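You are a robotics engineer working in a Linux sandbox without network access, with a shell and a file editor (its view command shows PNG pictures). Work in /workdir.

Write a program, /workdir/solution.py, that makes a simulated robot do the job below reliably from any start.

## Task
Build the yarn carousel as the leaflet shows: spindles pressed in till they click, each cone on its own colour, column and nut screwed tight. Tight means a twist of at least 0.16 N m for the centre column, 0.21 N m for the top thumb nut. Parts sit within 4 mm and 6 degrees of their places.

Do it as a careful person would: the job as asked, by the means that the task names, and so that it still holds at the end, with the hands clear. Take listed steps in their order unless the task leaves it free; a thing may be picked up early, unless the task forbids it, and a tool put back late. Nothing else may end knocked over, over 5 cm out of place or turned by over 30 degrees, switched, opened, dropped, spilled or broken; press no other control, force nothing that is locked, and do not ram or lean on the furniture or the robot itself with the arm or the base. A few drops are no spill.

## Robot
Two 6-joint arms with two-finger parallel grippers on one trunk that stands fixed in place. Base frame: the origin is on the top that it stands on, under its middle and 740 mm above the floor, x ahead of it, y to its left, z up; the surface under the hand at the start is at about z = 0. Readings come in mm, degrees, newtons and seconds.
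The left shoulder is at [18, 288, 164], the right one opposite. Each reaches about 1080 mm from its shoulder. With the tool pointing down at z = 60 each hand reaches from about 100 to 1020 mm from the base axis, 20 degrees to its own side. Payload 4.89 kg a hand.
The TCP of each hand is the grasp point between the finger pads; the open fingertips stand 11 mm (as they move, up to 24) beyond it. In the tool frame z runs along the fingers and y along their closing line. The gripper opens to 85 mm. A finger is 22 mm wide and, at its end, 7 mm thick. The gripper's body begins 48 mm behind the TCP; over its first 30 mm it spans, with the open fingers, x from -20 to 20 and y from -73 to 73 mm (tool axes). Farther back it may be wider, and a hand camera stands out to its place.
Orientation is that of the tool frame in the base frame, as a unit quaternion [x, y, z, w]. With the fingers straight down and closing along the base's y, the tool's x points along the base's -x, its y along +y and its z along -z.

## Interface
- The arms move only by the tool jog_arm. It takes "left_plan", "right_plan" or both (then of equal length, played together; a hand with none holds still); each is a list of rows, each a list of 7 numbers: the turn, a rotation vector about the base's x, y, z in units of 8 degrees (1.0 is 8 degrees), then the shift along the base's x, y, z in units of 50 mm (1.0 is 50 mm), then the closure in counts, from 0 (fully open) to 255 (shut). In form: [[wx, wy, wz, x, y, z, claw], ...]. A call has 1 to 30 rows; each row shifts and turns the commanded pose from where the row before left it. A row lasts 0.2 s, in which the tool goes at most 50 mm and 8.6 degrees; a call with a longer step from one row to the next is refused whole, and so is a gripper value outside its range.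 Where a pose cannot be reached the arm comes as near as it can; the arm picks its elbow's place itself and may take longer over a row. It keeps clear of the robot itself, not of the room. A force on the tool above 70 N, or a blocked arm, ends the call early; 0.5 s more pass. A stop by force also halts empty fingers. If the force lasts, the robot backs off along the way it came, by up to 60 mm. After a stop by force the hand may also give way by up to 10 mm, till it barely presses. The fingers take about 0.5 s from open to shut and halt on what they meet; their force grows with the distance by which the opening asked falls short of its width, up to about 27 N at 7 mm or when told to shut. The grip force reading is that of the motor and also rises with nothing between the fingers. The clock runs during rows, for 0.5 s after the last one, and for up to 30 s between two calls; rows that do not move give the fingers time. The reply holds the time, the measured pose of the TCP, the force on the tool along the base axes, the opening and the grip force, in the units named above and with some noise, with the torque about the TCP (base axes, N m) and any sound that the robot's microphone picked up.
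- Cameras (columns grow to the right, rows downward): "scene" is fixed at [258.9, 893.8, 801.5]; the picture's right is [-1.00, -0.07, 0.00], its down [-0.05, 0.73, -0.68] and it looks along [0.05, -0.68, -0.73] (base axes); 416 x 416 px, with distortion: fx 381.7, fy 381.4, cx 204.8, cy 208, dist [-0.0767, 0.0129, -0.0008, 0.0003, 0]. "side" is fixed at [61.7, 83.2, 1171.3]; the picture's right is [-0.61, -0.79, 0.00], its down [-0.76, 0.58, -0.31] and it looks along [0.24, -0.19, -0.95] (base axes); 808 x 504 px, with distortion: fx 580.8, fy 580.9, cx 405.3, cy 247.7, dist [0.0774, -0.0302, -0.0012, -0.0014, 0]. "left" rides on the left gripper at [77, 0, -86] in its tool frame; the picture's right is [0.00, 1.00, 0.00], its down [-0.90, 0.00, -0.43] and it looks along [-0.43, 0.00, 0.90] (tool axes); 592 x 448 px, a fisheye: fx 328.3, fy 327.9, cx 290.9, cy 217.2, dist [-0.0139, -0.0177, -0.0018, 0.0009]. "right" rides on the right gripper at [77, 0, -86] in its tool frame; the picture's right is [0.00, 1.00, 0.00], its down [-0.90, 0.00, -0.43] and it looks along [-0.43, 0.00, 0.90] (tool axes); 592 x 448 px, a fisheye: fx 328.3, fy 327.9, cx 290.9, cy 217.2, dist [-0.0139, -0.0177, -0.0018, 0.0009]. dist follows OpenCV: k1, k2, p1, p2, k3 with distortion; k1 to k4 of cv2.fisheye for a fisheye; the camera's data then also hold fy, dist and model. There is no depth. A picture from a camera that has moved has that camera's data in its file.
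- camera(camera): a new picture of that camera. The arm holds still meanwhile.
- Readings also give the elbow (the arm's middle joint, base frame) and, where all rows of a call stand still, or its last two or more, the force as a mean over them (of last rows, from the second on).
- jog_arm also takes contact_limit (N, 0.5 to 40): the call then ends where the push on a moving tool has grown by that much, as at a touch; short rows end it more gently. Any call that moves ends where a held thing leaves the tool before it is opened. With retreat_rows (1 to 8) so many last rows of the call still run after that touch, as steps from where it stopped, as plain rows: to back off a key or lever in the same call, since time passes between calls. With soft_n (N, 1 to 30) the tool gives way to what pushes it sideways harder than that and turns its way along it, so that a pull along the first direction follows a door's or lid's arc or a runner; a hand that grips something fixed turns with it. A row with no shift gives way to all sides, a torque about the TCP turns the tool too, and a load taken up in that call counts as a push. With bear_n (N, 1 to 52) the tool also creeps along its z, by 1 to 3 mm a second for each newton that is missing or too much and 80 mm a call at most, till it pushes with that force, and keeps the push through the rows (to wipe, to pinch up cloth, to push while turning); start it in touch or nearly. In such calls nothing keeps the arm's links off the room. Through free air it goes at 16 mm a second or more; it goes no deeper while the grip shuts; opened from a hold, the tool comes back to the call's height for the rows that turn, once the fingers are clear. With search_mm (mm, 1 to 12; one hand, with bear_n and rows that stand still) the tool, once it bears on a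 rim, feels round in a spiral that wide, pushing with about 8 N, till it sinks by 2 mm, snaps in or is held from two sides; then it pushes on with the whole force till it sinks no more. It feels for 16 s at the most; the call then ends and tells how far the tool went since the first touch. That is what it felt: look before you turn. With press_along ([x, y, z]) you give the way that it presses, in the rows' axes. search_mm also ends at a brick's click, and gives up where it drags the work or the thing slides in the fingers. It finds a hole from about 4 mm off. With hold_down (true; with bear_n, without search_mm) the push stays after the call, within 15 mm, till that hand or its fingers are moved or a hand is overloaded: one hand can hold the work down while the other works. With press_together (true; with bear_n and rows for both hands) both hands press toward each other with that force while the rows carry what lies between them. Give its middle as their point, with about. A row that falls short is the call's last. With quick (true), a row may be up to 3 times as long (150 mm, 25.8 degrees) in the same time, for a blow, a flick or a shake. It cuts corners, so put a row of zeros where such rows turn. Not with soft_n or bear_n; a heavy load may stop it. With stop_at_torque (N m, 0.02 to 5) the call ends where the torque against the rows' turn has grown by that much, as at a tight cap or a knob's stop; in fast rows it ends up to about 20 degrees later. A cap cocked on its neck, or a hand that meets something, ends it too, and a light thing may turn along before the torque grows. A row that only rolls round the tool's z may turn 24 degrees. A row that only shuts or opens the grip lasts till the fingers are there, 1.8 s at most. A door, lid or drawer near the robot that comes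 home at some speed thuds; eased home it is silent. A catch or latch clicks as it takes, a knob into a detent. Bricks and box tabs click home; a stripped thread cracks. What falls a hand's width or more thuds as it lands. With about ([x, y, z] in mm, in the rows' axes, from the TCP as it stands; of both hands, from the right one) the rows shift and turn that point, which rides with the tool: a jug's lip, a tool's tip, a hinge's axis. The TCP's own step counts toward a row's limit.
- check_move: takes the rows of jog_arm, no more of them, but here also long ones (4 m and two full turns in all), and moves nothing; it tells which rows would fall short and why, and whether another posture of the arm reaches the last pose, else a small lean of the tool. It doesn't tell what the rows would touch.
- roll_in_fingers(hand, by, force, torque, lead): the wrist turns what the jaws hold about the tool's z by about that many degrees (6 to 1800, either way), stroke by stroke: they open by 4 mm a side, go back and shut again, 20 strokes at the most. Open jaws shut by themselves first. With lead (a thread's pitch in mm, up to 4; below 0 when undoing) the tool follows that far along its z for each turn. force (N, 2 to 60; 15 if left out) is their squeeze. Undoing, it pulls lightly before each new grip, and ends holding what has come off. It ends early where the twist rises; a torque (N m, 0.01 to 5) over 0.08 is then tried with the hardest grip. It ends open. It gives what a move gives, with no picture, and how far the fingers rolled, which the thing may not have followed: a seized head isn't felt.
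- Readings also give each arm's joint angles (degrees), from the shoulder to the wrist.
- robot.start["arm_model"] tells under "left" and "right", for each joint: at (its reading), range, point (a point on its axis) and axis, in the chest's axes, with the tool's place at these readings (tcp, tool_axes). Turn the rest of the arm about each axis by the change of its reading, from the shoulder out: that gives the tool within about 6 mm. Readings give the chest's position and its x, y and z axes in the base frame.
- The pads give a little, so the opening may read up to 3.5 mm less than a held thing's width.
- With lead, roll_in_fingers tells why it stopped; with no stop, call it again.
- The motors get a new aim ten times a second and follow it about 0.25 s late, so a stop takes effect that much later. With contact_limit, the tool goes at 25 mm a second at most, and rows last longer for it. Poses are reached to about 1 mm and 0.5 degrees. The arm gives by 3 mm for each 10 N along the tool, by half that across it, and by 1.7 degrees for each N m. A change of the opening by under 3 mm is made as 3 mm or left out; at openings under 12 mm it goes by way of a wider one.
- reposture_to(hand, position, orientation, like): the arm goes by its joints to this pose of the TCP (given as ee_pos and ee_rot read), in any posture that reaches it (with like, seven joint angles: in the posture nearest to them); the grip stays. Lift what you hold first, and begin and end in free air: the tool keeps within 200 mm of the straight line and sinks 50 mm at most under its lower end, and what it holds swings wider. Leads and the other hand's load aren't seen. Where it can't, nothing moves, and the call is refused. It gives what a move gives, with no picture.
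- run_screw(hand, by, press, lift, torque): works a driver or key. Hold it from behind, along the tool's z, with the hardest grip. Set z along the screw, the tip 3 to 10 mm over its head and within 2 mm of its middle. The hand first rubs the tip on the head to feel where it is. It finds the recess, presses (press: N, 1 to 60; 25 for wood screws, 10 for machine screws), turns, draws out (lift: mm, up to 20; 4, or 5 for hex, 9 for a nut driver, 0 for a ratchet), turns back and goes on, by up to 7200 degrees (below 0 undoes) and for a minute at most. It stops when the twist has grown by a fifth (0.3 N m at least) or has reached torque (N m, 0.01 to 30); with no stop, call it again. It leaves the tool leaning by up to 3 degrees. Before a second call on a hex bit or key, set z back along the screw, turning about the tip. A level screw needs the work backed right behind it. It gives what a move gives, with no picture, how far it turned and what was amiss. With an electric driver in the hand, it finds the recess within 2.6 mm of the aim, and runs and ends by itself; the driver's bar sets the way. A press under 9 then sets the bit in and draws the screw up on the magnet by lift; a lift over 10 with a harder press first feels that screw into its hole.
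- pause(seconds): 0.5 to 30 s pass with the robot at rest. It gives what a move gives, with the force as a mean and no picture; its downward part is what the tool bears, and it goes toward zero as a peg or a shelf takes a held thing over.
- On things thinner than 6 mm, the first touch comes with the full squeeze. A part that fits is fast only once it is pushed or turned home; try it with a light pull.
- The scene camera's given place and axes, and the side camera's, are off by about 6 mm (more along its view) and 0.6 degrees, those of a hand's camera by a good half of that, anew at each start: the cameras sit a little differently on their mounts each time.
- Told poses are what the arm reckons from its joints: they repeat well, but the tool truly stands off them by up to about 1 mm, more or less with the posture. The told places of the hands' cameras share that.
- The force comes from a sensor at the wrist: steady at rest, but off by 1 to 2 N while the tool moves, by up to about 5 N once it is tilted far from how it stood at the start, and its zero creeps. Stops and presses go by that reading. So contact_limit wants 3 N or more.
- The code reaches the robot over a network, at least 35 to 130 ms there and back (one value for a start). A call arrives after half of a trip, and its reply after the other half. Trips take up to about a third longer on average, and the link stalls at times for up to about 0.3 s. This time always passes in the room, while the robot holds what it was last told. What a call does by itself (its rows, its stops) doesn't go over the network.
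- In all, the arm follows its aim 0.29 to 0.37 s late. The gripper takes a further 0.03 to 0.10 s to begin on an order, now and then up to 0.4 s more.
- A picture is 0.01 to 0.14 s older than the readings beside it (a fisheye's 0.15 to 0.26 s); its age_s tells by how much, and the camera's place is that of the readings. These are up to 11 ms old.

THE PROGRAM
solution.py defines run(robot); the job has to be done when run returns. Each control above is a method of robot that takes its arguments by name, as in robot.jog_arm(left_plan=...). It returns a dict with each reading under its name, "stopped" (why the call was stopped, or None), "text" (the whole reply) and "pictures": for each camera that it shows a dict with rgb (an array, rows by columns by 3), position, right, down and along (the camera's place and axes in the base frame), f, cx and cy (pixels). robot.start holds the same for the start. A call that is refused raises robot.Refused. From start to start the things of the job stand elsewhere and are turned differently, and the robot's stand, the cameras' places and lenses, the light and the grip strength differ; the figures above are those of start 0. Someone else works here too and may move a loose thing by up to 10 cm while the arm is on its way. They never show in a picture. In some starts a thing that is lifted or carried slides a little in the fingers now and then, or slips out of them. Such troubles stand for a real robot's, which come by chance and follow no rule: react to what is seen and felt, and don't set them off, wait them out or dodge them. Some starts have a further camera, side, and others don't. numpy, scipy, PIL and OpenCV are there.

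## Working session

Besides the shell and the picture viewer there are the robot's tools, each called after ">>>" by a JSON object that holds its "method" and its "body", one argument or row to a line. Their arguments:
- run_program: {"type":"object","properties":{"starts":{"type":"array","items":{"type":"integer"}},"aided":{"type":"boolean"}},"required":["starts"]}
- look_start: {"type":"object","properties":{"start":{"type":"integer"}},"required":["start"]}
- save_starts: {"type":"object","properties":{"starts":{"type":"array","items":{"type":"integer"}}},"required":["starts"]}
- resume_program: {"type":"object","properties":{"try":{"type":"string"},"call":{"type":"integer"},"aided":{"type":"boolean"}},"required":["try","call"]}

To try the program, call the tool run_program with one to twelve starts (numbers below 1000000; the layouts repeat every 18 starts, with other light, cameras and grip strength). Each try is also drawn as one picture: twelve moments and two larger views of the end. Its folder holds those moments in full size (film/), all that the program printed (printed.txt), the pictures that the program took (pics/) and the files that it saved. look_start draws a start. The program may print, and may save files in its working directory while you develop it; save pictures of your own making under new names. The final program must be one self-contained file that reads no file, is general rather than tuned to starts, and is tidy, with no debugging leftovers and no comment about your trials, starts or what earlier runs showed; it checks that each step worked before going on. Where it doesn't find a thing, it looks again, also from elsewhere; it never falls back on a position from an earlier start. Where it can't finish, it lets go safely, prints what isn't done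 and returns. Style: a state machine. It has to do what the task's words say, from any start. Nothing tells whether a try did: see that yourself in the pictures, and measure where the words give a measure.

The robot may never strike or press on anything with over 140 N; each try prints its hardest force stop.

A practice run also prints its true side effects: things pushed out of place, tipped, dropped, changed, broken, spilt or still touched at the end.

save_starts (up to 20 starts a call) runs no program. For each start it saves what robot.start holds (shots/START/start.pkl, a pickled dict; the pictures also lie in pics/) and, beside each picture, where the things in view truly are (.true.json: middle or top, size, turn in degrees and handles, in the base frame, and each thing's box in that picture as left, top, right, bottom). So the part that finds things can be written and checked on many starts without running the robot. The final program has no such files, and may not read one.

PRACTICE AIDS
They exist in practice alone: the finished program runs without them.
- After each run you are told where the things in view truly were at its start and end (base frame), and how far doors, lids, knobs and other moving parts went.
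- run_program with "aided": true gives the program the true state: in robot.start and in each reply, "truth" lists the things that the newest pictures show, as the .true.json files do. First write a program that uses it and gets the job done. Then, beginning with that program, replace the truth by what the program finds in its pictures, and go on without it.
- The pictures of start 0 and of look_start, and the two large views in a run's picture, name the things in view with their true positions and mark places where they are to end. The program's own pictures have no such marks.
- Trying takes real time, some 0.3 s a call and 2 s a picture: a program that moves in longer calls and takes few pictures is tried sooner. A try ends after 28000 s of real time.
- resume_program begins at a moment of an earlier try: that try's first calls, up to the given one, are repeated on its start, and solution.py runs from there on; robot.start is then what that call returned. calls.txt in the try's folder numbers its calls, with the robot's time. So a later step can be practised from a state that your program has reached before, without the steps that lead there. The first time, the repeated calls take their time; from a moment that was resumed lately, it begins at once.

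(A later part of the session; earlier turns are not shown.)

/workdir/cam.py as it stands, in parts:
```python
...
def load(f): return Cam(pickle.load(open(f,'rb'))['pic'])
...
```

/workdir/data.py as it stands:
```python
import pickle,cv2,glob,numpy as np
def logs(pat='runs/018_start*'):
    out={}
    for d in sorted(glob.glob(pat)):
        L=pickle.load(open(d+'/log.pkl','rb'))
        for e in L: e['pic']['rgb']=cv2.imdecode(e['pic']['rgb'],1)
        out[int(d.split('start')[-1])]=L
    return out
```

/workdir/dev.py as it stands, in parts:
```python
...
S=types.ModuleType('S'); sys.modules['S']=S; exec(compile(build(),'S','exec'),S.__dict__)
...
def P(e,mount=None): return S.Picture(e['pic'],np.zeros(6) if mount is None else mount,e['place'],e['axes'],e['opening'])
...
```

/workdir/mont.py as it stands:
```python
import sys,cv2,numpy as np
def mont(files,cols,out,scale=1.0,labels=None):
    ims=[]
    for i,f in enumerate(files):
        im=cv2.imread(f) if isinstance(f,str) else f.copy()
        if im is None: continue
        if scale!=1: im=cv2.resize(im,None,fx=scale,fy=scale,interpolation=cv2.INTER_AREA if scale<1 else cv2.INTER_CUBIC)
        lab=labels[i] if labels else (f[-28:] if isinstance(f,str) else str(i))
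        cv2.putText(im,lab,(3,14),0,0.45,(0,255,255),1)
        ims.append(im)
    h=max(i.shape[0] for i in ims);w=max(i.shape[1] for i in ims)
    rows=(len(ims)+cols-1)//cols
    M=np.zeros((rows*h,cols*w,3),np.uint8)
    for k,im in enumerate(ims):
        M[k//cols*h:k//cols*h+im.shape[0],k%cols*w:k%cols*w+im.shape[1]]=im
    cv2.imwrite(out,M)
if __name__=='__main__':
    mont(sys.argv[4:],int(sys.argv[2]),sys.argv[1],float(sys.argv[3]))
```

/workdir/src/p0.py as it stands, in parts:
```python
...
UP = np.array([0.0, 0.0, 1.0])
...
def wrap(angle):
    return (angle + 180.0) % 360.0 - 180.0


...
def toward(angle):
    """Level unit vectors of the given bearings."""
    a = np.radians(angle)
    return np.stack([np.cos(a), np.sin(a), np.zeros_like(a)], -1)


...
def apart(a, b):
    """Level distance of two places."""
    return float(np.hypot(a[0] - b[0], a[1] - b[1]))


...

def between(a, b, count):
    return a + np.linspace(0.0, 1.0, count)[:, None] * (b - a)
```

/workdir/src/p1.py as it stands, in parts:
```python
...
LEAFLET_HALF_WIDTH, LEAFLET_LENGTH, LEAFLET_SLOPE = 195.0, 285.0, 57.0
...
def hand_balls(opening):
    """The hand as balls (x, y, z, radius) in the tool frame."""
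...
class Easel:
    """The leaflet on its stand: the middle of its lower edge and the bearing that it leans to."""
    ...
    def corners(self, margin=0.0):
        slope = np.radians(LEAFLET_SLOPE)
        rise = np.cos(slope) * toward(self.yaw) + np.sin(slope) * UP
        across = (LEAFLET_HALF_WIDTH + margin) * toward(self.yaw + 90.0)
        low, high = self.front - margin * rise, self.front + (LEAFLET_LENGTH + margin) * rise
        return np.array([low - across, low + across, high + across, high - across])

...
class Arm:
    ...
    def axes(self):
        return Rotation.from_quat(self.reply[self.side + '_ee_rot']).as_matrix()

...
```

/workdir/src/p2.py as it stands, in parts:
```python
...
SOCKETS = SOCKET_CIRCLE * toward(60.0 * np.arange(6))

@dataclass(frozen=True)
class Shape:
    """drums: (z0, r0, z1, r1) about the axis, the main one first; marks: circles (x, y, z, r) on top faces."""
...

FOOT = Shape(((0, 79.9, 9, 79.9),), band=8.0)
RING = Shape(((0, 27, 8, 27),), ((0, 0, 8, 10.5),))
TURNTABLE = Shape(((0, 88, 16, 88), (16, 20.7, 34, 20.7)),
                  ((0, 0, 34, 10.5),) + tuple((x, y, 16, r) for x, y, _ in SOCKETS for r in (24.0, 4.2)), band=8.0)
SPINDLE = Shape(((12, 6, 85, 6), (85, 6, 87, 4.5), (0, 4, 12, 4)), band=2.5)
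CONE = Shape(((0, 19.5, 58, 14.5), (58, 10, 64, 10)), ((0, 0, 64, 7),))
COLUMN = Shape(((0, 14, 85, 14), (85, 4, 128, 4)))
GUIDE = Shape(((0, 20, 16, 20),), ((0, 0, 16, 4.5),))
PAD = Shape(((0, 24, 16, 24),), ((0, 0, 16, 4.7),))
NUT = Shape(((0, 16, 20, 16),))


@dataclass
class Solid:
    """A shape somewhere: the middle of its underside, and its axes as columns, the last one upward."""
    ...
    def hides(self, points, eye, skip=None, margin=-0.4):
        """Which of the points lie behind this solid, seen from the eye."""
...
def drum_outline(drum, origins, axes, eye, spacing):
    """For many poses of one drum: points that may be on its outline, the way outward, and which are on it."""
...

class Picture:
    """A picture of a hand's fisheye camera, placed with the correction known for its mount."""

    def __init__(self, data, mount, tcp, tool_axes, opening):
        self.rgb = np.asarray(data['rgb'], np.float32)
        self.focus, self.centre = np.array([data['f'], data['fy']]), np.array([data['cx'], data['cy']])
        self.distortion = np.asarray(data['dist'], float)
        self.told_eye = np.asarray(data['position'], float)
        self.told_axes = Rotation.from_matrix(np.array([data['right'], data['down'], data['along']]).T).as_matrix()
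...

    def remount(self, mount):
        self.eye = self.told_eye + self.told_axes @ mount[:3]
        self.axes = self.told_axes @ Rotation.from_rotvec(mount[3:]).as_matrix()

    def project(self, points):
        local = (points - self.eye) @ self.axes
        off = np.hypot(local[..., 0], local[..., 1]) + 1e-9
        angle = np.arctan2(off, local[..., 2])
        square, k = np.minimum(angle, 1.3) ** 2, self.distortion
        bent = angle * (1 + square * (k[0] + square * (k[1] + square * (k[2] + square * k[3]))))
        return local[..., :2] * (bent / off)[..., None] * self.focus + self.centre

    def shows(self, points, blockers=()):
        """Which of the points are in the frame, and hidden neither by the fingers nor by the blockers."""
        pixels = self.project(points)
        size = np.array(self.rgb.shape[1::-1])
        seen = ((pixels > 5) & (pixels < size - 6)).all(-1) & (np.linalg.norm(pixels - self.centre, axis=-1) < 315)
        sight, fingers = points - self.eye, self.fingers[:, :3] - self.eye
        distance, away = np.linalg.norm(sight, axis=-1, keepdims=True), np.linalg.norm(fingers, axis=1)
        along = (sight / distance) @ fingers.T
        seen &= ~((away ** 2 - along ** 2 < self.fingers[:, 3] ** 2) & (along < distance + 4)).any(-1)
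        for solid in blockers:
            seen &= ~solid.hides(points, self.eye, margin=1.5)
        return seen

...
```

View /workdir/v/a.png

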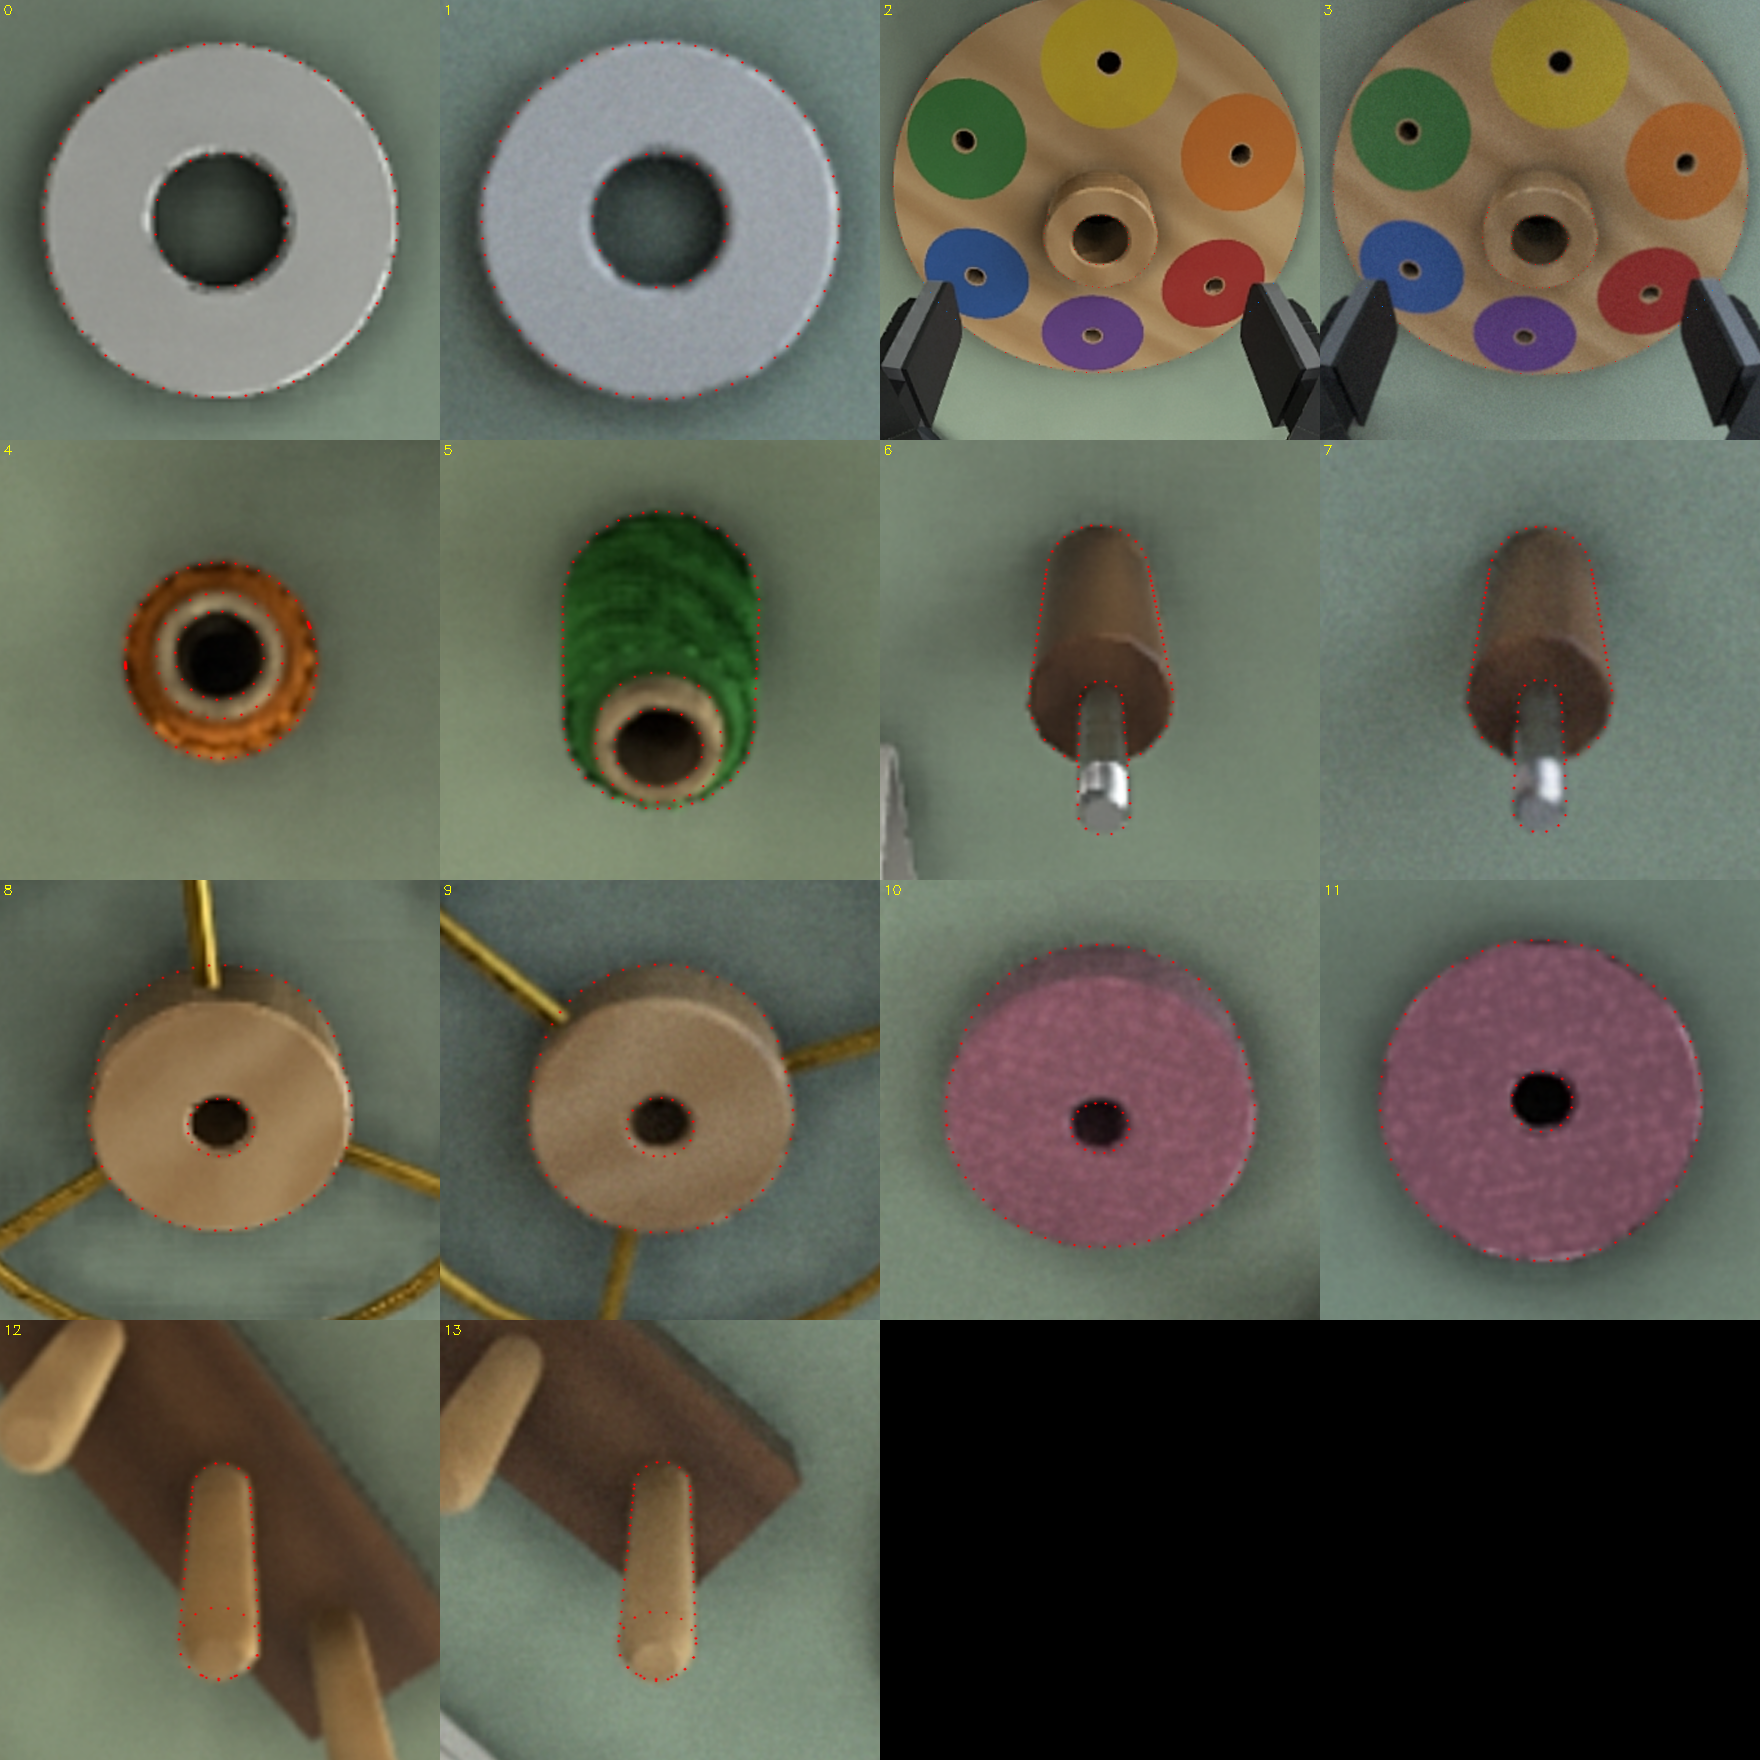

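```bash
cd /workdir; cat > t2.py <<'E'
from dev import *
np.set_printoptions(precision=2,suppress=True,linewidth=160)
D=logs(); M=pickle.load(open('mounts.pkl','rb'))
rng=np.random.default_rng(0)
names={'iron foot':S.FOOT,'thrust ring':S.RING,'yarn cone':S.CONE,'yarn guide':S.GUIDE,'felt needle pad':S.PAD,'centre column':S.COLUMN,'cone spindle':S.SPINDLE,'turntable':S.TURNTABLE}
samples={}
def feat(c,mat):
    l=np.log((c+4)/(mat+4)); return np.stack([l[...,0]-l[...,1],l[...,2]-l[...,1],np.log((c+4).mean(-1)/(mat+4).mean())],-1)
for s,L in D.items():
  mats=[]
  for e in L:
    p=P(e,M[s,e['side']])
    g=np.stack(np.meshgrid(np.arange(150,480,10.),np.arange(-380,500,10.),[0.]),-1).reshape(-1,3); g=g[p.shows(g)]
    def look(x): uv=np.round(p.project(x)).astype(int); return p.rgb[uv[:,1],uv[:,0]]
    c=look(g); mat=np.median(c,0); mats.append(mat)
    if e['tag']=='survey':
        f=feat(c,mat); samples.setdefault('mat',[]).append(f[np.linalg.norm(f[:,:2],axis=1)<.2][::5])
    for k,t in enumerate(e['truth']):
        sh=names[t['name']]; o=np.array([*t['centre'][:2],t['foot_top_z'][0]],float); so=S.Solid(sh,o)
        pts,ac,on=(v[0] for v in S.drum_outline(sh.drums[0],o[None],S.UP[None],p.eye,5.))
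        x=pts-sh.band*ac; x=x[on&p.shows(x)&~so.hides(x,p.eye,0,2)]
        if len(x)<10: continue
        n=t['name']; f=feat(look(x),mat)
        if n=='yarn cone':
            h=cv2.cvtColor(np.median(look(x)/mat*[128,148,130],0).astype(np.float32)[None,None]/255,cv2.COLOR_RGB2HSV)[0,0,0]
            n='cone '+S.COLOURS[np.argmin(abs(S.wrap(h-np.array([0,27,52,125,215,272]))))]
        if n=='turntable':
            for i in range(6):
                x=o+[0,0,16]+62*S.toward(t['yaw']+60.*i)+14*S.toward(np.arange(0,360,45.)); x=x[p.shows(x)]
                samples.setdefault('disc '+S.COLOURS[i],[]).append(feat(look(x),mat))
            x=o+[0,0,16]+70*S.toward(t['yaw']+30+60.*np.arange(6)); x=x[p.shows(x)]; f=feat(look(x),mat)
        samples.setdefault(n,[]).append(f)
  m=np.array(mats); print(s,'mat',m[0],m[-1],'bright range',m[:,1].min(),m[:,1].max())
for n in sorted(samples):
    f=np.vstack(samples[n]); q=np.percentile(f,[12,50,88],axis=0); print(f'{n:18s}',len(f),q[:,0],q[:,1],q[:,2])
pickle.dump(samples,open('samples.pkl','wb'))
for i in range(18):
    st=pickle.load(open(f'shots/{i}/start.pkl','rb')); o=[]
    for c in ('left','right'):
        r=st['pictures'][c]['rgb'][:300].reshape(-1,3).astype(float)+4; f=np.log(r[:,[0,2]]/r[:,1:2]); k=(f.sum(1)<-.15)&(f.min(1)>-.45)
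        o+=[*np.median(f[k],0)]
    print(i,np.array(o),end='; ')
E
python3 t2.py
```

```text
18 mat [117. 129. 107.] [112. 121.  99.] bright range 110.0 144.0
19 mat [102. 111.  96.] [112. 126. 110.] bright range 105.0 139.0
20 mat [118. 135. 125.] [108. 123. 117.] bright range 116.0 148.0
21 mat [113. 126. 109.] [ 99. 107.  94.] bright range 107.0 152.0
22 mat [103. 116. 108.] [127. 145. 133.] bright range 105.0 146.0
23 mat [112. 129. 113.] [112. 122. 103.] bright range 122.0 179.5
centre column      2131 [0.2  0.3  0.37] [-0.21 -0.13 -0.06] [-1.1  -0.77 -0.41]
cone blue          1555 [-0.87 -0.67 -0.24] [0.36 0.68 0.75] [-1.29 -0.94 -0.57]
cone green         2090 [-0.8  -0.67 -0.44] [-0.8  -0.64 -0.41] [-1.49 -1.11 -0.77]
cone orange        2072 [0.53 0.66 0.75] [-1.42 -1.01 -0.57] [-1.11 -0.73 -0.43]
cone purple        1512 [0.32 0.55 0.66] [0.61 0.92 1.03] [-1.23 -0.85 -0.52]
cone red           2080 [0.82 1.5  1.75] [-0.22 -0.09  0.01] [-1.43 -1.11 -0.76]
cone spindle       6273 [0.25 0.3  0.35] [-0.29 -0.23 -0.16] [-0.61 -0.25  0.08]
cone yellow        1698 [0.19 0.24 0.3 ] [-1.63 -1.21 -0.7 ] [-0.88 -0.58 -0.29]
disc blue          633 [-0.43 -0.35 -0.12] [0.42 0.61 0.64] [-0.43 -0.3  -0.07]
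disc green         645 [-0.52 -0.44 -0.17] [-0.47 -0.37 -0.09] [-0.56 -0.41 -0.03]
disc orange        563 [0.35 0.56 0.62] [-0.66 -0.52 -0.05] [-0.27 -0.16  0.14]
disc purple        669 [0.22 0.41 0.47] [0.45 0.72 0.79] [-0.37 -0.26 -0.03]
disc red           601 [0.51 1.01 1.13] [0.04 0.08 0.15] [-0.56 -0.42 -0.12]
disc yellow        630 [0.16 0.21 0.24] [-0.99 -0.8  -0.26] [-0.15  0.    0.21]
felt needle pad    2020 [0.35 0.47 0.53] [0.16 0.23 0.26] [-0.51 -0.16 -0.07]
iron foot          11297 [0.01 0.05 0.08] [0.14 0.17 0.2 ] [-0.91 -0.77 -0.45]
mat                21161 [-0.03 -0.01  0.02] [-0.01  0.01  0.05] [-0.28  0.02  0.13]
thrust ring        1795 [0.04 0.07 0.09] [0.07 0.1  0.12] [-0.02  0.33  0.44]
turntable          468 [0.2  0.26 0.3 ] [-0.23 -0.18 -0.04] [-0.08  0.04  0.19]
yarn guide         1434 [0.19 0.27 0.31] [-0.27 -0.21 -0.12] [-0.82 -0.08  0.09]
0 [-0.1  -0.07 -0.1  -0.09]; 1 [-0.13 -0.11 -0.06 -0.16]; 2 [-0.14 -0.1  -0.14 -0.09]; 3 [-0.11 -0.1  -0.11 -0.12]; 4 [-0.15 -0.09 -0.13 -0.13]; 5 [-0.12 -0.1  -0.09 -0.13]; 6 [-0.1  -0.12 -0.13 -0.12]; 7 [-0.09 -0.09 -0.11 -0.08]; 8 [-0.16 -0.1  -0.11 -0.13]; 9 [-0.07 -0.14 -0.08 -0.17]; 10 [-0.15 -0.11 -0.15 -0.12]; 11 [-0.06 -0.14 -0.1  -0.16]; 12 [-0.15 -0.11 -0.14 -0.13]; 13 [-0.16 -0.04 -0.1  -0.11]; 14 [-0.16 -0.13 -0.16 -0.13]; 15 [-0.1  -0.12 -0.09 -0.12]; 16 [-0.12 -0.1  -0.1  -0.11]; 17 [-0.09 -0.15 -0.06 -0.16]; 
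```

```bash
cd /workdir/src; python3 - <<'E'
s=open('p2.py').read()
a=s.index('FOOT = Shape'); b=s.index('@dataclass\nclass Solid')
s=s[:a]+'''FOOT = Shape(((0, 79.9, 9, 79.9),), band=8.0)
RING = Shape(((1, 27, 7, 27),), ((0, 0, 7.5, 10.3),))
TURNTABLE = Shape(((0, 87.7, 15.5, 87.7), (16, 20.7, 33, 20.7)),
                  ((0, 0, 33.5, 10.3),) + tuple((x, y, 16.3, 24.0) for x, y, _ in SOCKETS), band=8.0)
SPINDLE = Shape(((12, 6, 84, 6), (84, 6, 87, 4), (0, 4, 12, 4)), band=2.5)
CONE = Shape(((4, 19.5, 58, 14.5), (58, 9.5, 64, 9.5)), ((0, 0, 64, 6.5),))
COLUMN = Shape(((0, 13.6, 84.5, 13.6), (85, 4, 127.5, 4)))
GUIDE = Shape(((1, 20, 15, 20),), ((0, 0, 15.5, 4.7),))
PAD = Shape(((1, 24, 15, 24),), ((0, 0, 15.5, 4.5),))
NUT = Shape(((0, 15.5, 19, 15.5),))


'''+s[b:]
a=s.index('class Picture:'); b=s.index('    def remount')
s=s[:a]+'''# Looks of surfaces against the mat: log(red / green), log(blue / green) and log(brightness).
SURFACES = {
    'mat': [(0, 0, 0.1), (0, 0.01, -0.25), (-0.01, 0.03, -0.6)],
    'white': [(0.07, 0.1, 0.45), (0.07, 0.11, 0.05)],
    'dark': [(0.05, 0.17, -0.6), (0.05, 0.15, -1.2)],
    'wood': [(0.27, -0.22, 0.0), (0.3, -0.2, -0.5), (0.3, -0.1, -1.0), (0.2, -0.12, -0.5), (0.42, -0.22, -0.9)],
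    'pink': [(0.47, 0.23, -0.15), (0.33, 0.2, -0.55)],
    'red': [(1.5, -0.1, -1.1), (1.0, 0.05, -0.5), (0.75, 0.05, -0.2), (0.85, -0.1, -1.3)],
    'orange': [(0.66, -1.1, -0.7), (0.56, -0.55, -0.15), (0.58, -0.65, -0.9)],
    'yellow': [(0.24, -1.3, -0.6), (0.2, -0.75, 0.0), (0.2, -0.7, -0.7)],
    'green': [(-0.7, -0.65, -1.1), (-0.42, -0.37, -0.4), (-0.4, -0.35, -1.2)],
    'blue': [(-0.7, 0.7, -0.9), (-0.35, 0.6, -0.3), (-0.35, 0.45, -1.2)],
    'purple': [(0.55, 0.92, -0.85), (0.4, 0.7, -0.25), (0.33, 0.6, -1.2)],
}
SURFACE_NAMES = list(SURFACES)
LOOK_WEIGHTS = np.float32([1.0, 0.7, 0.3])


class Picture:
    """A picture of a hand's fisheye camera, placed with the correction known for its mount."""

    def __init__(self, data, mount, tcp, tool_axes, opening, tint=None):
        self.rgb = np.asarray(data['rgb'], np.float32)
        self.focus, self.centre = np.array([data['f'], data['fy']]), np.array([data['cx'], data['cy']])
        self.distortion = np.asarray(data['dist'], float)
        self.told_eye = np.asarray(data['position'], float)
        self.told_axes = Rotation.from_matrix(np.array([data['right'], data['down'], data['along']]).T).as_matrix()
        self.remount(mount)
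        self.tcp, self.tool_axes = tcp, tool_axes
        self.clear = self.clear_of_hand(opening)
        luma = self.rgb @ np.float32([0.3, 0.55, 0.15])
        planes = np.dstack([luma, 1.3 * (self.rgb[..., 0] - luma), 1.1 * (self.rgb[..., 2] - luma)])
        self.smooth = cv2.GaussianBlur(planes, (0, 0), 0.7) * np.float32(120.0 / np.percentile(luma, 70))
        self.sort_surfaces(tint)

    def clear_of_hand(self, opening):
        """The pixels that show the room, and neither the hand nor the frame's rim."""
        clear = np.zeros(self.rgb.shape[:2], np.uint8)
        cv2.circle(clear, tuple(int(c) for c in self.centre), 315, 1, -1)
        clear[:5] = clear[-6:] = clear[:, :5] = clear[:, -6:] = 0
        balls = hand_balls(opening)
        balls = balls[(np.abs(balls[:, 0]) < 30) & (balls[:, 2] > -100)]
        centres = self.tcp + balls[:, :3] @ self.tool_axes.T
        radii = self.focus[0] * (balls[:, 3] + 1.0) / np.linalg.norm(centres - self.eye, axis=1)
        for (u, v), radius in zip(self.project(centres), radii):
            cv2.circle(clear, (int(u), int(v)), int(radius + 1), 0, -1)
        return clear.astype(bool)

    def sort_surfaces(self, tint):
        """Measures each pixel's look against the mat's, and names the surface that it is most like."""
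        soft = cv2.GaussianBlur(self.rgb, (0, 0), 0.9) + 4.0
        looks = np.log(np.dstack([soft[..., 0] / soft[..., 1], soft[..., 2] / soft[..., 1], soft.mean(-1)]))
        if tint is None:
            ground = grid_points((100, 500), (-400, 550), 12.0)
            tint = np.median(self.read(looks, ground[self.shows(ground)]), 0)[:2]
        sample = looks[::4, ::4][self.clear[::4, ::4]]
        mat = np.r_[tint, np.percentile(sample[:, 2], 65)]
        for _ in range(2):
            alike = np.linalg.norm(sample[:, :2] - mat[:2], axis=1) < 0.05
            if alike.mean() > 0.03:
                mat = np.median(sample[alike], 0)
        self.tint, self.looks = mat[:2], (looks - mat).astype(np.float32)
        known = np.float32([look for name in SURFACE_NAMES for look in SURFACES[name]]) * LOOK_WEIGHTS
        names = np.uint8([i for i, name in enumerate(SURFACE_NAMES) for _ in SURFACES[name]])
        self.surfaces = names[((self.looks * LOOK_WEIGHTS) @ known.T - (known ** 2).sum(1) / 2).argmax(-1)]

    def read(self, image, points):
        pixels = np.rint(self.project(points)).astype(int)
        return image[np.clip(pixels[..., 1], 0, image.shape[0] - 1), np.clip(pixels[..., 0], 0, image.shape[1] - 1)]

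    def is_of(self, surfaces, points):
        return np.isin(self.read(self.surfaces, points), [SURFACE_NAMES.index(name) for name in surfaces])

'''+s[b:]
a=s.index('        pixels = self.project(points)\n        size'); b=s.index('        for solid in blockers:')
s=s[:a]+'        seen = self.read(self.clear, points)\n'+s[b:]
open('p2.py','w').write(s)
s=open('p0.py').read()
s=s.replace('''def between(a, b, count):''','''def grid_points(xs, ys, step, z=0.0):
    x, y = np.meshgrid(np.arange(xs[0], xs[1] + 1e-6, step), np.arange(ys[0], ys[1] + 1e-6, step))
    return np.c_[x.ravel(), y.ravel(), np.full(x.size, z)]


def between(a, b, count):''')
open('p0.py','w').write(s)
E
cd ..; cat > t3.py <<'E'
from dev import *
import time
D=logs(); M=pickle.load(open('mounts.pkl','rb'))
pal=np.uint8([(60,90,60),(255,255,255),(30,30,30),(60,120,170),(200,150,255),(0,0,255),(0,140,255),(0,255,255),(0,200,0),(255,80,0),(200,0,160)])
ims=[]
for s,k in ((18,15),(19,2),(20,16),(21,17),(22,3),(23,14)):
    e=D[s][k]; t=time.time(); p=P(e,M[s,e['side']]); print(time.time()-t,p.tint)
    im=pal[p.surfaces]; im[~p.clear]//=3
    ims+=[e['pic']['rgb'][:,:,::-1].copy(),im]
mont(ims,4,'v/a.png',.8)
E
python3 t3.py
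```

```text
0.11775898933410645 [-0.08950609 -0.20303757]
0.04796910285949707 [-0.10675858 -0.14265999]
0.03382515907287598 [-0.12811187 -0.07369091]
0.03428506851196289 [-0.10932296 -0.12905894]
0.03561139106750488 [-0.15038213 -0.0761911 ]
0.0294187068939209 [-0.1168258  -0.14338566]
```

View /workdir/v/a.png

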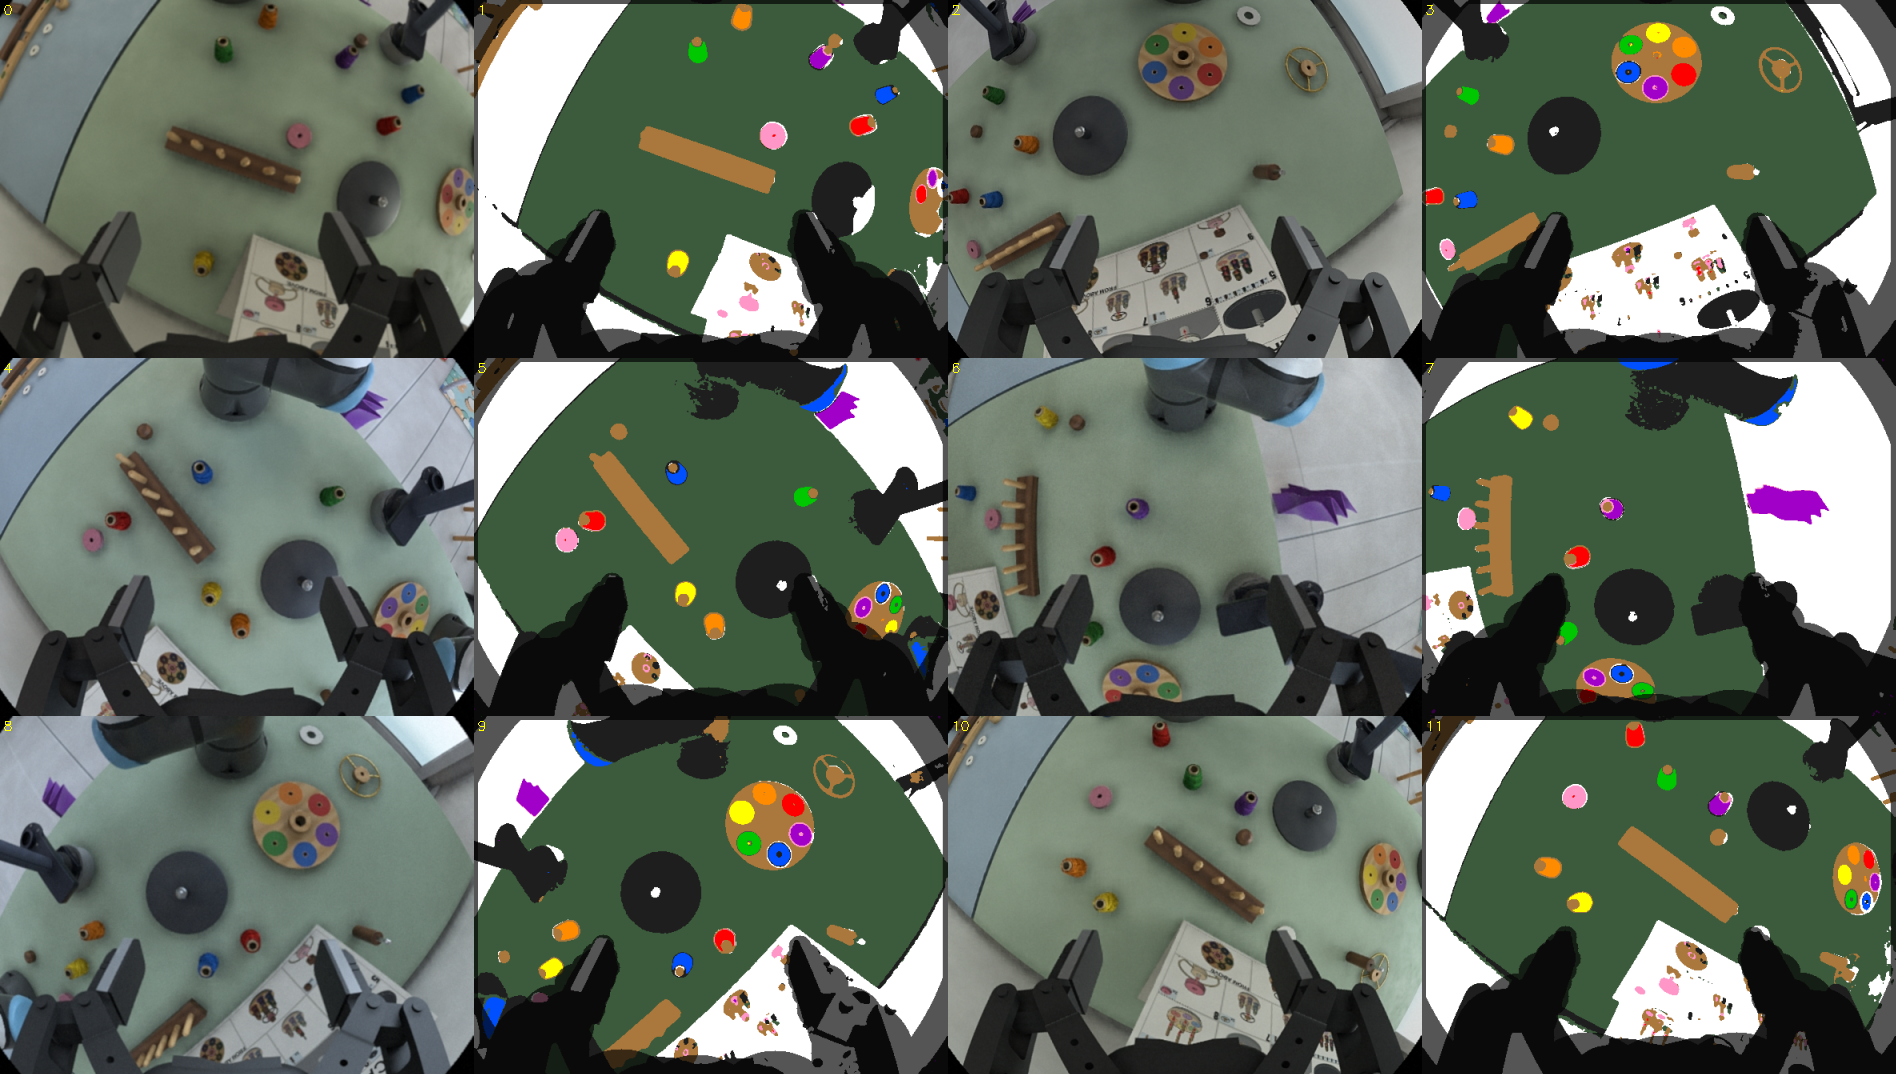

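```bash
cd /workdir/src; cat > p3.py <<'E'

# ---------------------------------------------------------------------------------------------
# Finding things in pictures
# ---------------------------------------------------------------------------------------------

def spun(angle):
    return Rotation.from_euler('z', angle, degrees=True).as_matrix()


def axes_along(axis):
    """Axes of a solid whose own axis is the given one."""
    return Rotation.align_vectors([axis], [UP])[0].as_matrix()


def outline_scores(shape, surfaces, origins, axes, pictures, ground=('mat',), blockers=()):
    """For each pose, from 0 to 1: how well a thing of these surfaces fills the shape's outline and ends there."""
    drum = shape.drums[0]
    middles = origins + (drum[0] + drum[2]) / 2 * axes
    scores, refuted = np.zeros((2, len(pictures) + 1, len(origins)))
    views = np.zeros(len(origins))
    for row, picture in enumerate(pictures):
        probes = middles[:, None] + 0.7 * drum[1] * np.vstack([np.eye(3)[:2], -np.eye(3)[:2]])
        in_view = picture.shows(probes).sum(1) >= 2
        views += in_view
        refuted[row] = in_view & (picture.is_of(('mat',), probes).sum(1) >= 3)
        likely = np.flatnonzero(in_view & (picture.is_of(surfaces, probes).sum(1) >= 2))
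        for chunk in np.array_split(likely, len(likely) // 2000 + 1) if len(likely) else ():
            points, across, on = drum_outline(drum, origins[chunk], axes[chunk], picture.eye, 2 * shape.band)
            inner, outer = points - shape.band * across, points + shape.band * across
            seen = on & picture.shows(inner, blockers) & picture.shows(outer)
            count = np.maximum(seen.sum(1), 0.6 * on.sum(1))
            step = np.linalg.norm((picture.read(picture.looks, inner) - picture.read(picture.looks, outer))
                                  * [1.0, 0.7, 0.5], axis=-1)
            filled = (seen * picture.is_of(surfaces, inner) * np.clip(step / 0.1 - 0.7, 0, 1)).sum(1) / count
            grounded = (seen * picture.is_of(ground, outer)).sum(1) / count if ground else 1.0
            scores[row, chunk] = filled * np.minimum(grounded / 0.5, 1.0)
    best = np.sort(scores, 0)[::-1]
    merit = best[0] if len(pictures) == 1 else 0.6 * best[0] + 0.4 * np.where(views > 1, best[1], 0.6 * best[0])
    return merit * (1 - refuted.sum(0) / np.maximum(views, 1))


def peaks(scores, places, least, spacing):
    """Indices of the best scores that lie apart from each other, the best first."""
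    scores, found = scores.copy(), []
    while len(scores) and scores.max() >= least and len(found) < 12:
        found.append(int(scores.argmax()))
        scores[np.linalg.norm(places - places[found[-1]], axis=1) < spacing] = 0.0
    return found


def turntable_spin(origin, pictures):
    """The bearing of the red disc."""
    angles = np.arange(0.0, 360.0, 2.0)
    votes = np.zeros(len(angles))
    for picture in pictures:
        for index, colour in enumerate(COLOURS):
            points = (origin + 16 * UP + SOCKET_CIRCLE * toward(angles + 60.0 * index)[:, None]
                      + 20.0 * toward(np.arange(0.0, 360.0, 30.0)))
            votes += (picture.shows(points) & picture.is_of((colour,), points)).sum(1)
    return angles[ndimage.uniform_filter1d(votes, 5, mode='wrap').argmax()]


def find_easel(pictures):
    """The leaflet, by its lower edge and its sides against the mat; None where it is not seen."""
    def score(candidates, band):
        slope = np.radians(LEAFLET_SLOPE)
        rise = (np.cos(slope) * toward(candidates[:, 2]) + np.sin(slope) * UP)[:, None]
        across, front = toward(candidates[:, 2] + 90.0)[:, None], (candidates * [1, 1, 0])[:, None]
        along, up = np.linspace(-0.92, 0.92, 14)[:, None], np.linspace(0.06, 0.6, 7)[:, None] * LEAFLET_LENGTH
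        edges = [(front + along * LEAFLET_HALF_WIDTH * across, rise)]
        edges += [(front + side * LEAFLET_HALF_WIDTH * across + up * rise, -side * across) for side in (-1, 1)]
        inner, outer = (np.concatenate([edge + sign * band * inward for edge, inward in edges], 1) for sign in (1, -1))
        return sum((picture.shows(inner) & picture.shows(outer) & picture.is_of(('white',), inner)
                    & picture.is_of(('mat',), outer)).mean(1) for picture in pictures)

    def around(centre, spans, steps):
        return centre + np.array(list(itertools.product(*[np.arange(-a, a + 0.1, b) for a, b in zip(spans, steps)])))

    best = np.array([520.0, 0.0, 0.0])
    for spans, steps, band in (((140, 330, 30), (20, 30, 6), 20.0), ((24, 32, 6), (6, 8, 2), 8.0),
                               ((6, 8, 2), (2, 2, 0.5), 3.0)):
        candidates = around(best, spans, steps)
        scores = score(candidates, band)
        best = candidates[scores >= 0.97 * scores.max()].mean(0)
    return Easel(best * [1, 1, 0], best[2]) if scores.max() > 0.6 else None

E
cd ..; cat > t4.py <<'E'
from dev import *
import time
np.set_printoptions(precision=2,suppress=True,linewidth=160)
D=logs(); M=pickle.load(open('mounts.pkl','rb'))
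K={'foot':(S.FOOT,('dark','white'),0),'turntable':(S.TURNTABLE,('wood',)+S.COLOURS,0),'ring':(S.RING,('white',),0),'column':(S.COLUMN,('wood',),0),'guide':(S.GUIDE,('wood',),0),'pad':(S.PAD,('pink',),0),'nut':(S.NUT,('wood',),0),'spindle':(S.SPINDLE,('wood',),15)}
for c in S.COLOURS: K[c]=(S.CONE,(c,),0)
ims=[]
for s,L in D.items():
    E=[e for e in L if e['tag']=='survey']; pics=[P(e) for e in E]
    truth=sum((e['truth'] for e in E),[]); t0=time.time(); out=[]
    for n,(sh,su,z) in K.items():
        g=S.grid_points((0,720),(-760,760),sh.band*.8,z)
        sc=S.outline_scores(sh,su,g,np.tile(S.UP,(len(g),1)),pics,('mat','wood') if n=='spindle' else ('mat',))
        pk=S.peaks(sc,g,.25,max(sh.radius,20))[:8 if n=='spindle' else 3]
        def nm(p):
            t=min(truth,key=lambda t:S.apart(t['centre'],p)); d=S.apart(t['centre'],p); return f"{t['name'].split()[-1][:4]}{d:.0f}" if d<25 else f'({p[0]:.0f},{p[1]:.0f})'
        out.append(n+': '+' '.join(f'{sc[i]:.2f}{nm(g[i])}' for i in pk))
    t1=time.time(); ea=S.find_easel(pics)
    print(s,round(t1-t0,1),round(time.time()-t1,1),ea); print('   ',' | '.join(out))
    for p in (pics[2],pics[7]):
        im=p.rgb[:,:,::-1].astype(np.uint8).copy(); c=ea.corners()
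        for i in range(4): cv2.polylines(im,[p.project(S.between(c[i],c[(i+1)%4],20)).astype(np.int32)],False,(0,0,255))
        ims.append(im[150:])
mont(ims[:6],3,'v/a.png',1)
E
python3 t4.py
```

```text
18 20.7 0.3 Easel(front=array([520.  ,  70.67,   0.  ]), yaw=np.float64(3.333333333333333))
    foot: 1.00foot7 0.58(64,430) 0.53(614,-37) | turntable: 1.00turn6 0.40(179,302) 0.38(179,405) | ring: 0.98ring4 0.42(531,286) 0.40(563,-91) | column: 0.98colu6 0.76guid15 0.68spin11 | guide: 1.00guid9 0.91spin17 0.69(541,408) | pad: 1.00pad6 0.36pad19 0.30(310,-114) | nut: 1.00(51,-88) 0.91guid5 0.88colu3 | spindle: 1.00spin3 1.00spin4 0.98spin4 0.98(448,-326) 0.97spin1 0.95(444,-284) 0.88(562,-58) 0.76(546,-46) | red: 0.78cone8 0.57cone23 0.57cone17 | orange: 0.75cone6 0.53cone17 0.35cone21 | yellow: 0.77cone4 0.56cone19 0.53cone25 | green: 0.81cone11 0.56cone10 0.56(243,408) | blue: 0.84cone3 0.54cone23 0.51cone18 | purple: 0.92cone9 0.55cone24 0.48cone14
19 19.9 0.3 Easel(front=array([540.,  50.,  -0.]), yaw=np.float64(-5.5))
    foot: 1.00foot5 0.67(64,430) 0.51(608,-69) | turntable: 0.99turn2 0.51(486,-126) 0.44(371,-210) | ring: 1.00ring5 0.47(586,261) 0.41(566,46) | column: 1.00colu1 0.73spin16 0.67(445,-286) | guide: 0.99guid12 0.77spin9 0.72(128,-187) | pad: 1.00pad5 0.29pad24 0.27pad22 | nut: 1.00(134,-190) 0.91guid12 0.87colu10 | spindle: 1.00(436,-244) 1.00spin1 1.00(434,-286) 0.99spin1 0.98spin6 0.91spin1 0.88(556,-80) 0.86(560,80) | red: 0.84cone4 0.53cone20 0.44cone19 | orange: 0.74cone6 0.55cone21 0.48cone20 | yellow: 0.75cone1 0.50cone22 0.48cone21 | green: 0.90cone5 0.50(202,286) 0.49cone19 | blue: 0.74cone7 0.43cone13 0.38(256,248) | purple: 0.70cone2 0.55cone23 0.33(320,283)
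20 21.3 0.3 Easel(front=array([540.  ,  42.33,  -0.  ]), yaw=np.float64(-5.333333333333333))
    foot: 1.00foot2 0.51(51,430) 0.47(58,-421) | turntable: 0.98turn4 0.50(262,-408) 0.43(397,-318) | ring: 0.99ring6 0.37(541,-158) 0.30(576,210) | column: 0.98colu6 0.81spin10 0.65(259,-482) | guide: 1.00guid7 0.76(99,155) 0.73(253,-485) | pad: 1.00pad6 | nut: 1.00(253,-485) 0.87colu3 0.81guid7 | spindle: 1.00spin3 0.99spin6 0.99spin2 0.98spin5 0.97(320,-398) 0.87(324,-440) 0.81cone4 0.80(548,-124) | red: 0.77cone3 0.50(397,-366) 0.47cone20 | orange: 0.70cone5 0.55cone16 0.48cone25 | yellow: 0.75cone3 0.56cone20 0.41cone20 | green: 0.73cone5 0.46cone18 0.46(70,232) | blue: 0.69cone8 0.45cone22 0.43cone15 | purple: 0.68cone2 0.39cone21 0.31cone22
21 22.5 0.3 Easel(front=array([552.,  41.,  -0.]), yaw=np.float64(-0.5))
    foot: 1.00foot6 0.54(634,-75) 0.54(64,424) | turntable: 0.99turn3 0.50(518,-133) 0.38(339,123) | ring: 1.00ring3 0.42(579,248) 0.36(576,-126) | column: 1.00colu4 0.81spin9 0.71spin17 | guide: 1.00guid2 0.79spin9 0.69(410,-312) | pad: 1.00pad3 | nut: 1.00(282,-421) 0.93colu5 0.87guid8 | spindle: 1.00(422,-264) 1.00spin1 1.00(416,-304) 1.00spin1 0.99spin1 0.97spin1 0.90(570,-90) 0.80(572,-62) | red: 0.86cone1 0.55cone22 0.51cone22 | orange: 0.73cone2 0.72cone21 0.50cone23 | yellow: 0.79cone3 0.57cone18 0.46(218,242) | green: 0.83(192,178) 0.77cone0 0.57cone23 | blue: 0.72cone2 0.60cone23 0.52cone19 | purple: 0.70cone3 0.48cone22 0.46cone22
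22 22.0 0.3 Easel(front=array([450.,  57.,   0.]), yaw=np.float64(2.5))
    foot: 1.00foot3 0.52(531,-56) 0.51(51,-414) | turntable: 1.00turn3 0.42(282,520) 0.41(454,-75) | ring: 0.97ring2 0.56(464,258) 0.38(483,-104) | column: 1.00colu2 0.73guid11 0.73(387,-242) | guide: 1.00guid3 0.72(294,555) 0.69spin7 | pad: 1.00pad1 0.29pad23 | nut: 1.00(26,-264) 0.89guid6 0.86colu2 | spindle: 1.00(394,-232) 1.00(394,-190) 0.99spin1 0.99spin5 0.94spin5 0.93spin3 0.89cone3 0.89(476,-74) | red: 0.86cone6 0.53cone15 0.47(278,456) | orange: 0.74cone5 0.56cone17 0.55(122,-27) | yellow: 1.00cone3 0.69cone17 0.45cone21 | green: 0.92cone4 0.42(269,328) 0.42cone19 | blue: 0.74cone7 0.57cone18 0.35(339,107) | purple: 0.72cone7 0.46cone14 0.41(330,418)
23 21.2 0.3 Easel(front=array([512.,  13.,  -0.]), yaw=np.float64(-2.0))
    foot: 1.00foot3 0.55(70,424) 0.47(58,-427) | turntable: 0.98turn8 0.43(480,-133) 0.39(160,296) | ring: 1.00ring5 0.44(528,-155) 0.43(541,219) | column: 1.00colu3 0.83spin16 0.74spin8 | guide: 1.00guid2 0.78spin13 0.78(310,-155) | pad: 1.00pad3 0.29(346,-430) 0.29pad22 | nut: 1.00(307,-152) 0.88colu3 0.86guid8 | spindle: 0.99(394,-286) 0.98spin4 0.97(400,-244) 0.97spin4 0.97spin8 0.91spin7 0.85(530,-120) 0.79(522,72) | red: 0.78cone2 0.46(134,232) 0.44cone23 | orange: 0.77cone1 0.50cone21 0.35(154,168) | yellow: 0.79cone1 0.63cone24 0.46(528,-341) | green: 0.87(256,213) 0.80cone4 0.45cone20 | blue: 0.68cone3 0.51(186,-552) 0.37(240,274) | purple: 0.95cone2 0.53cone21 0.48cone20
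```

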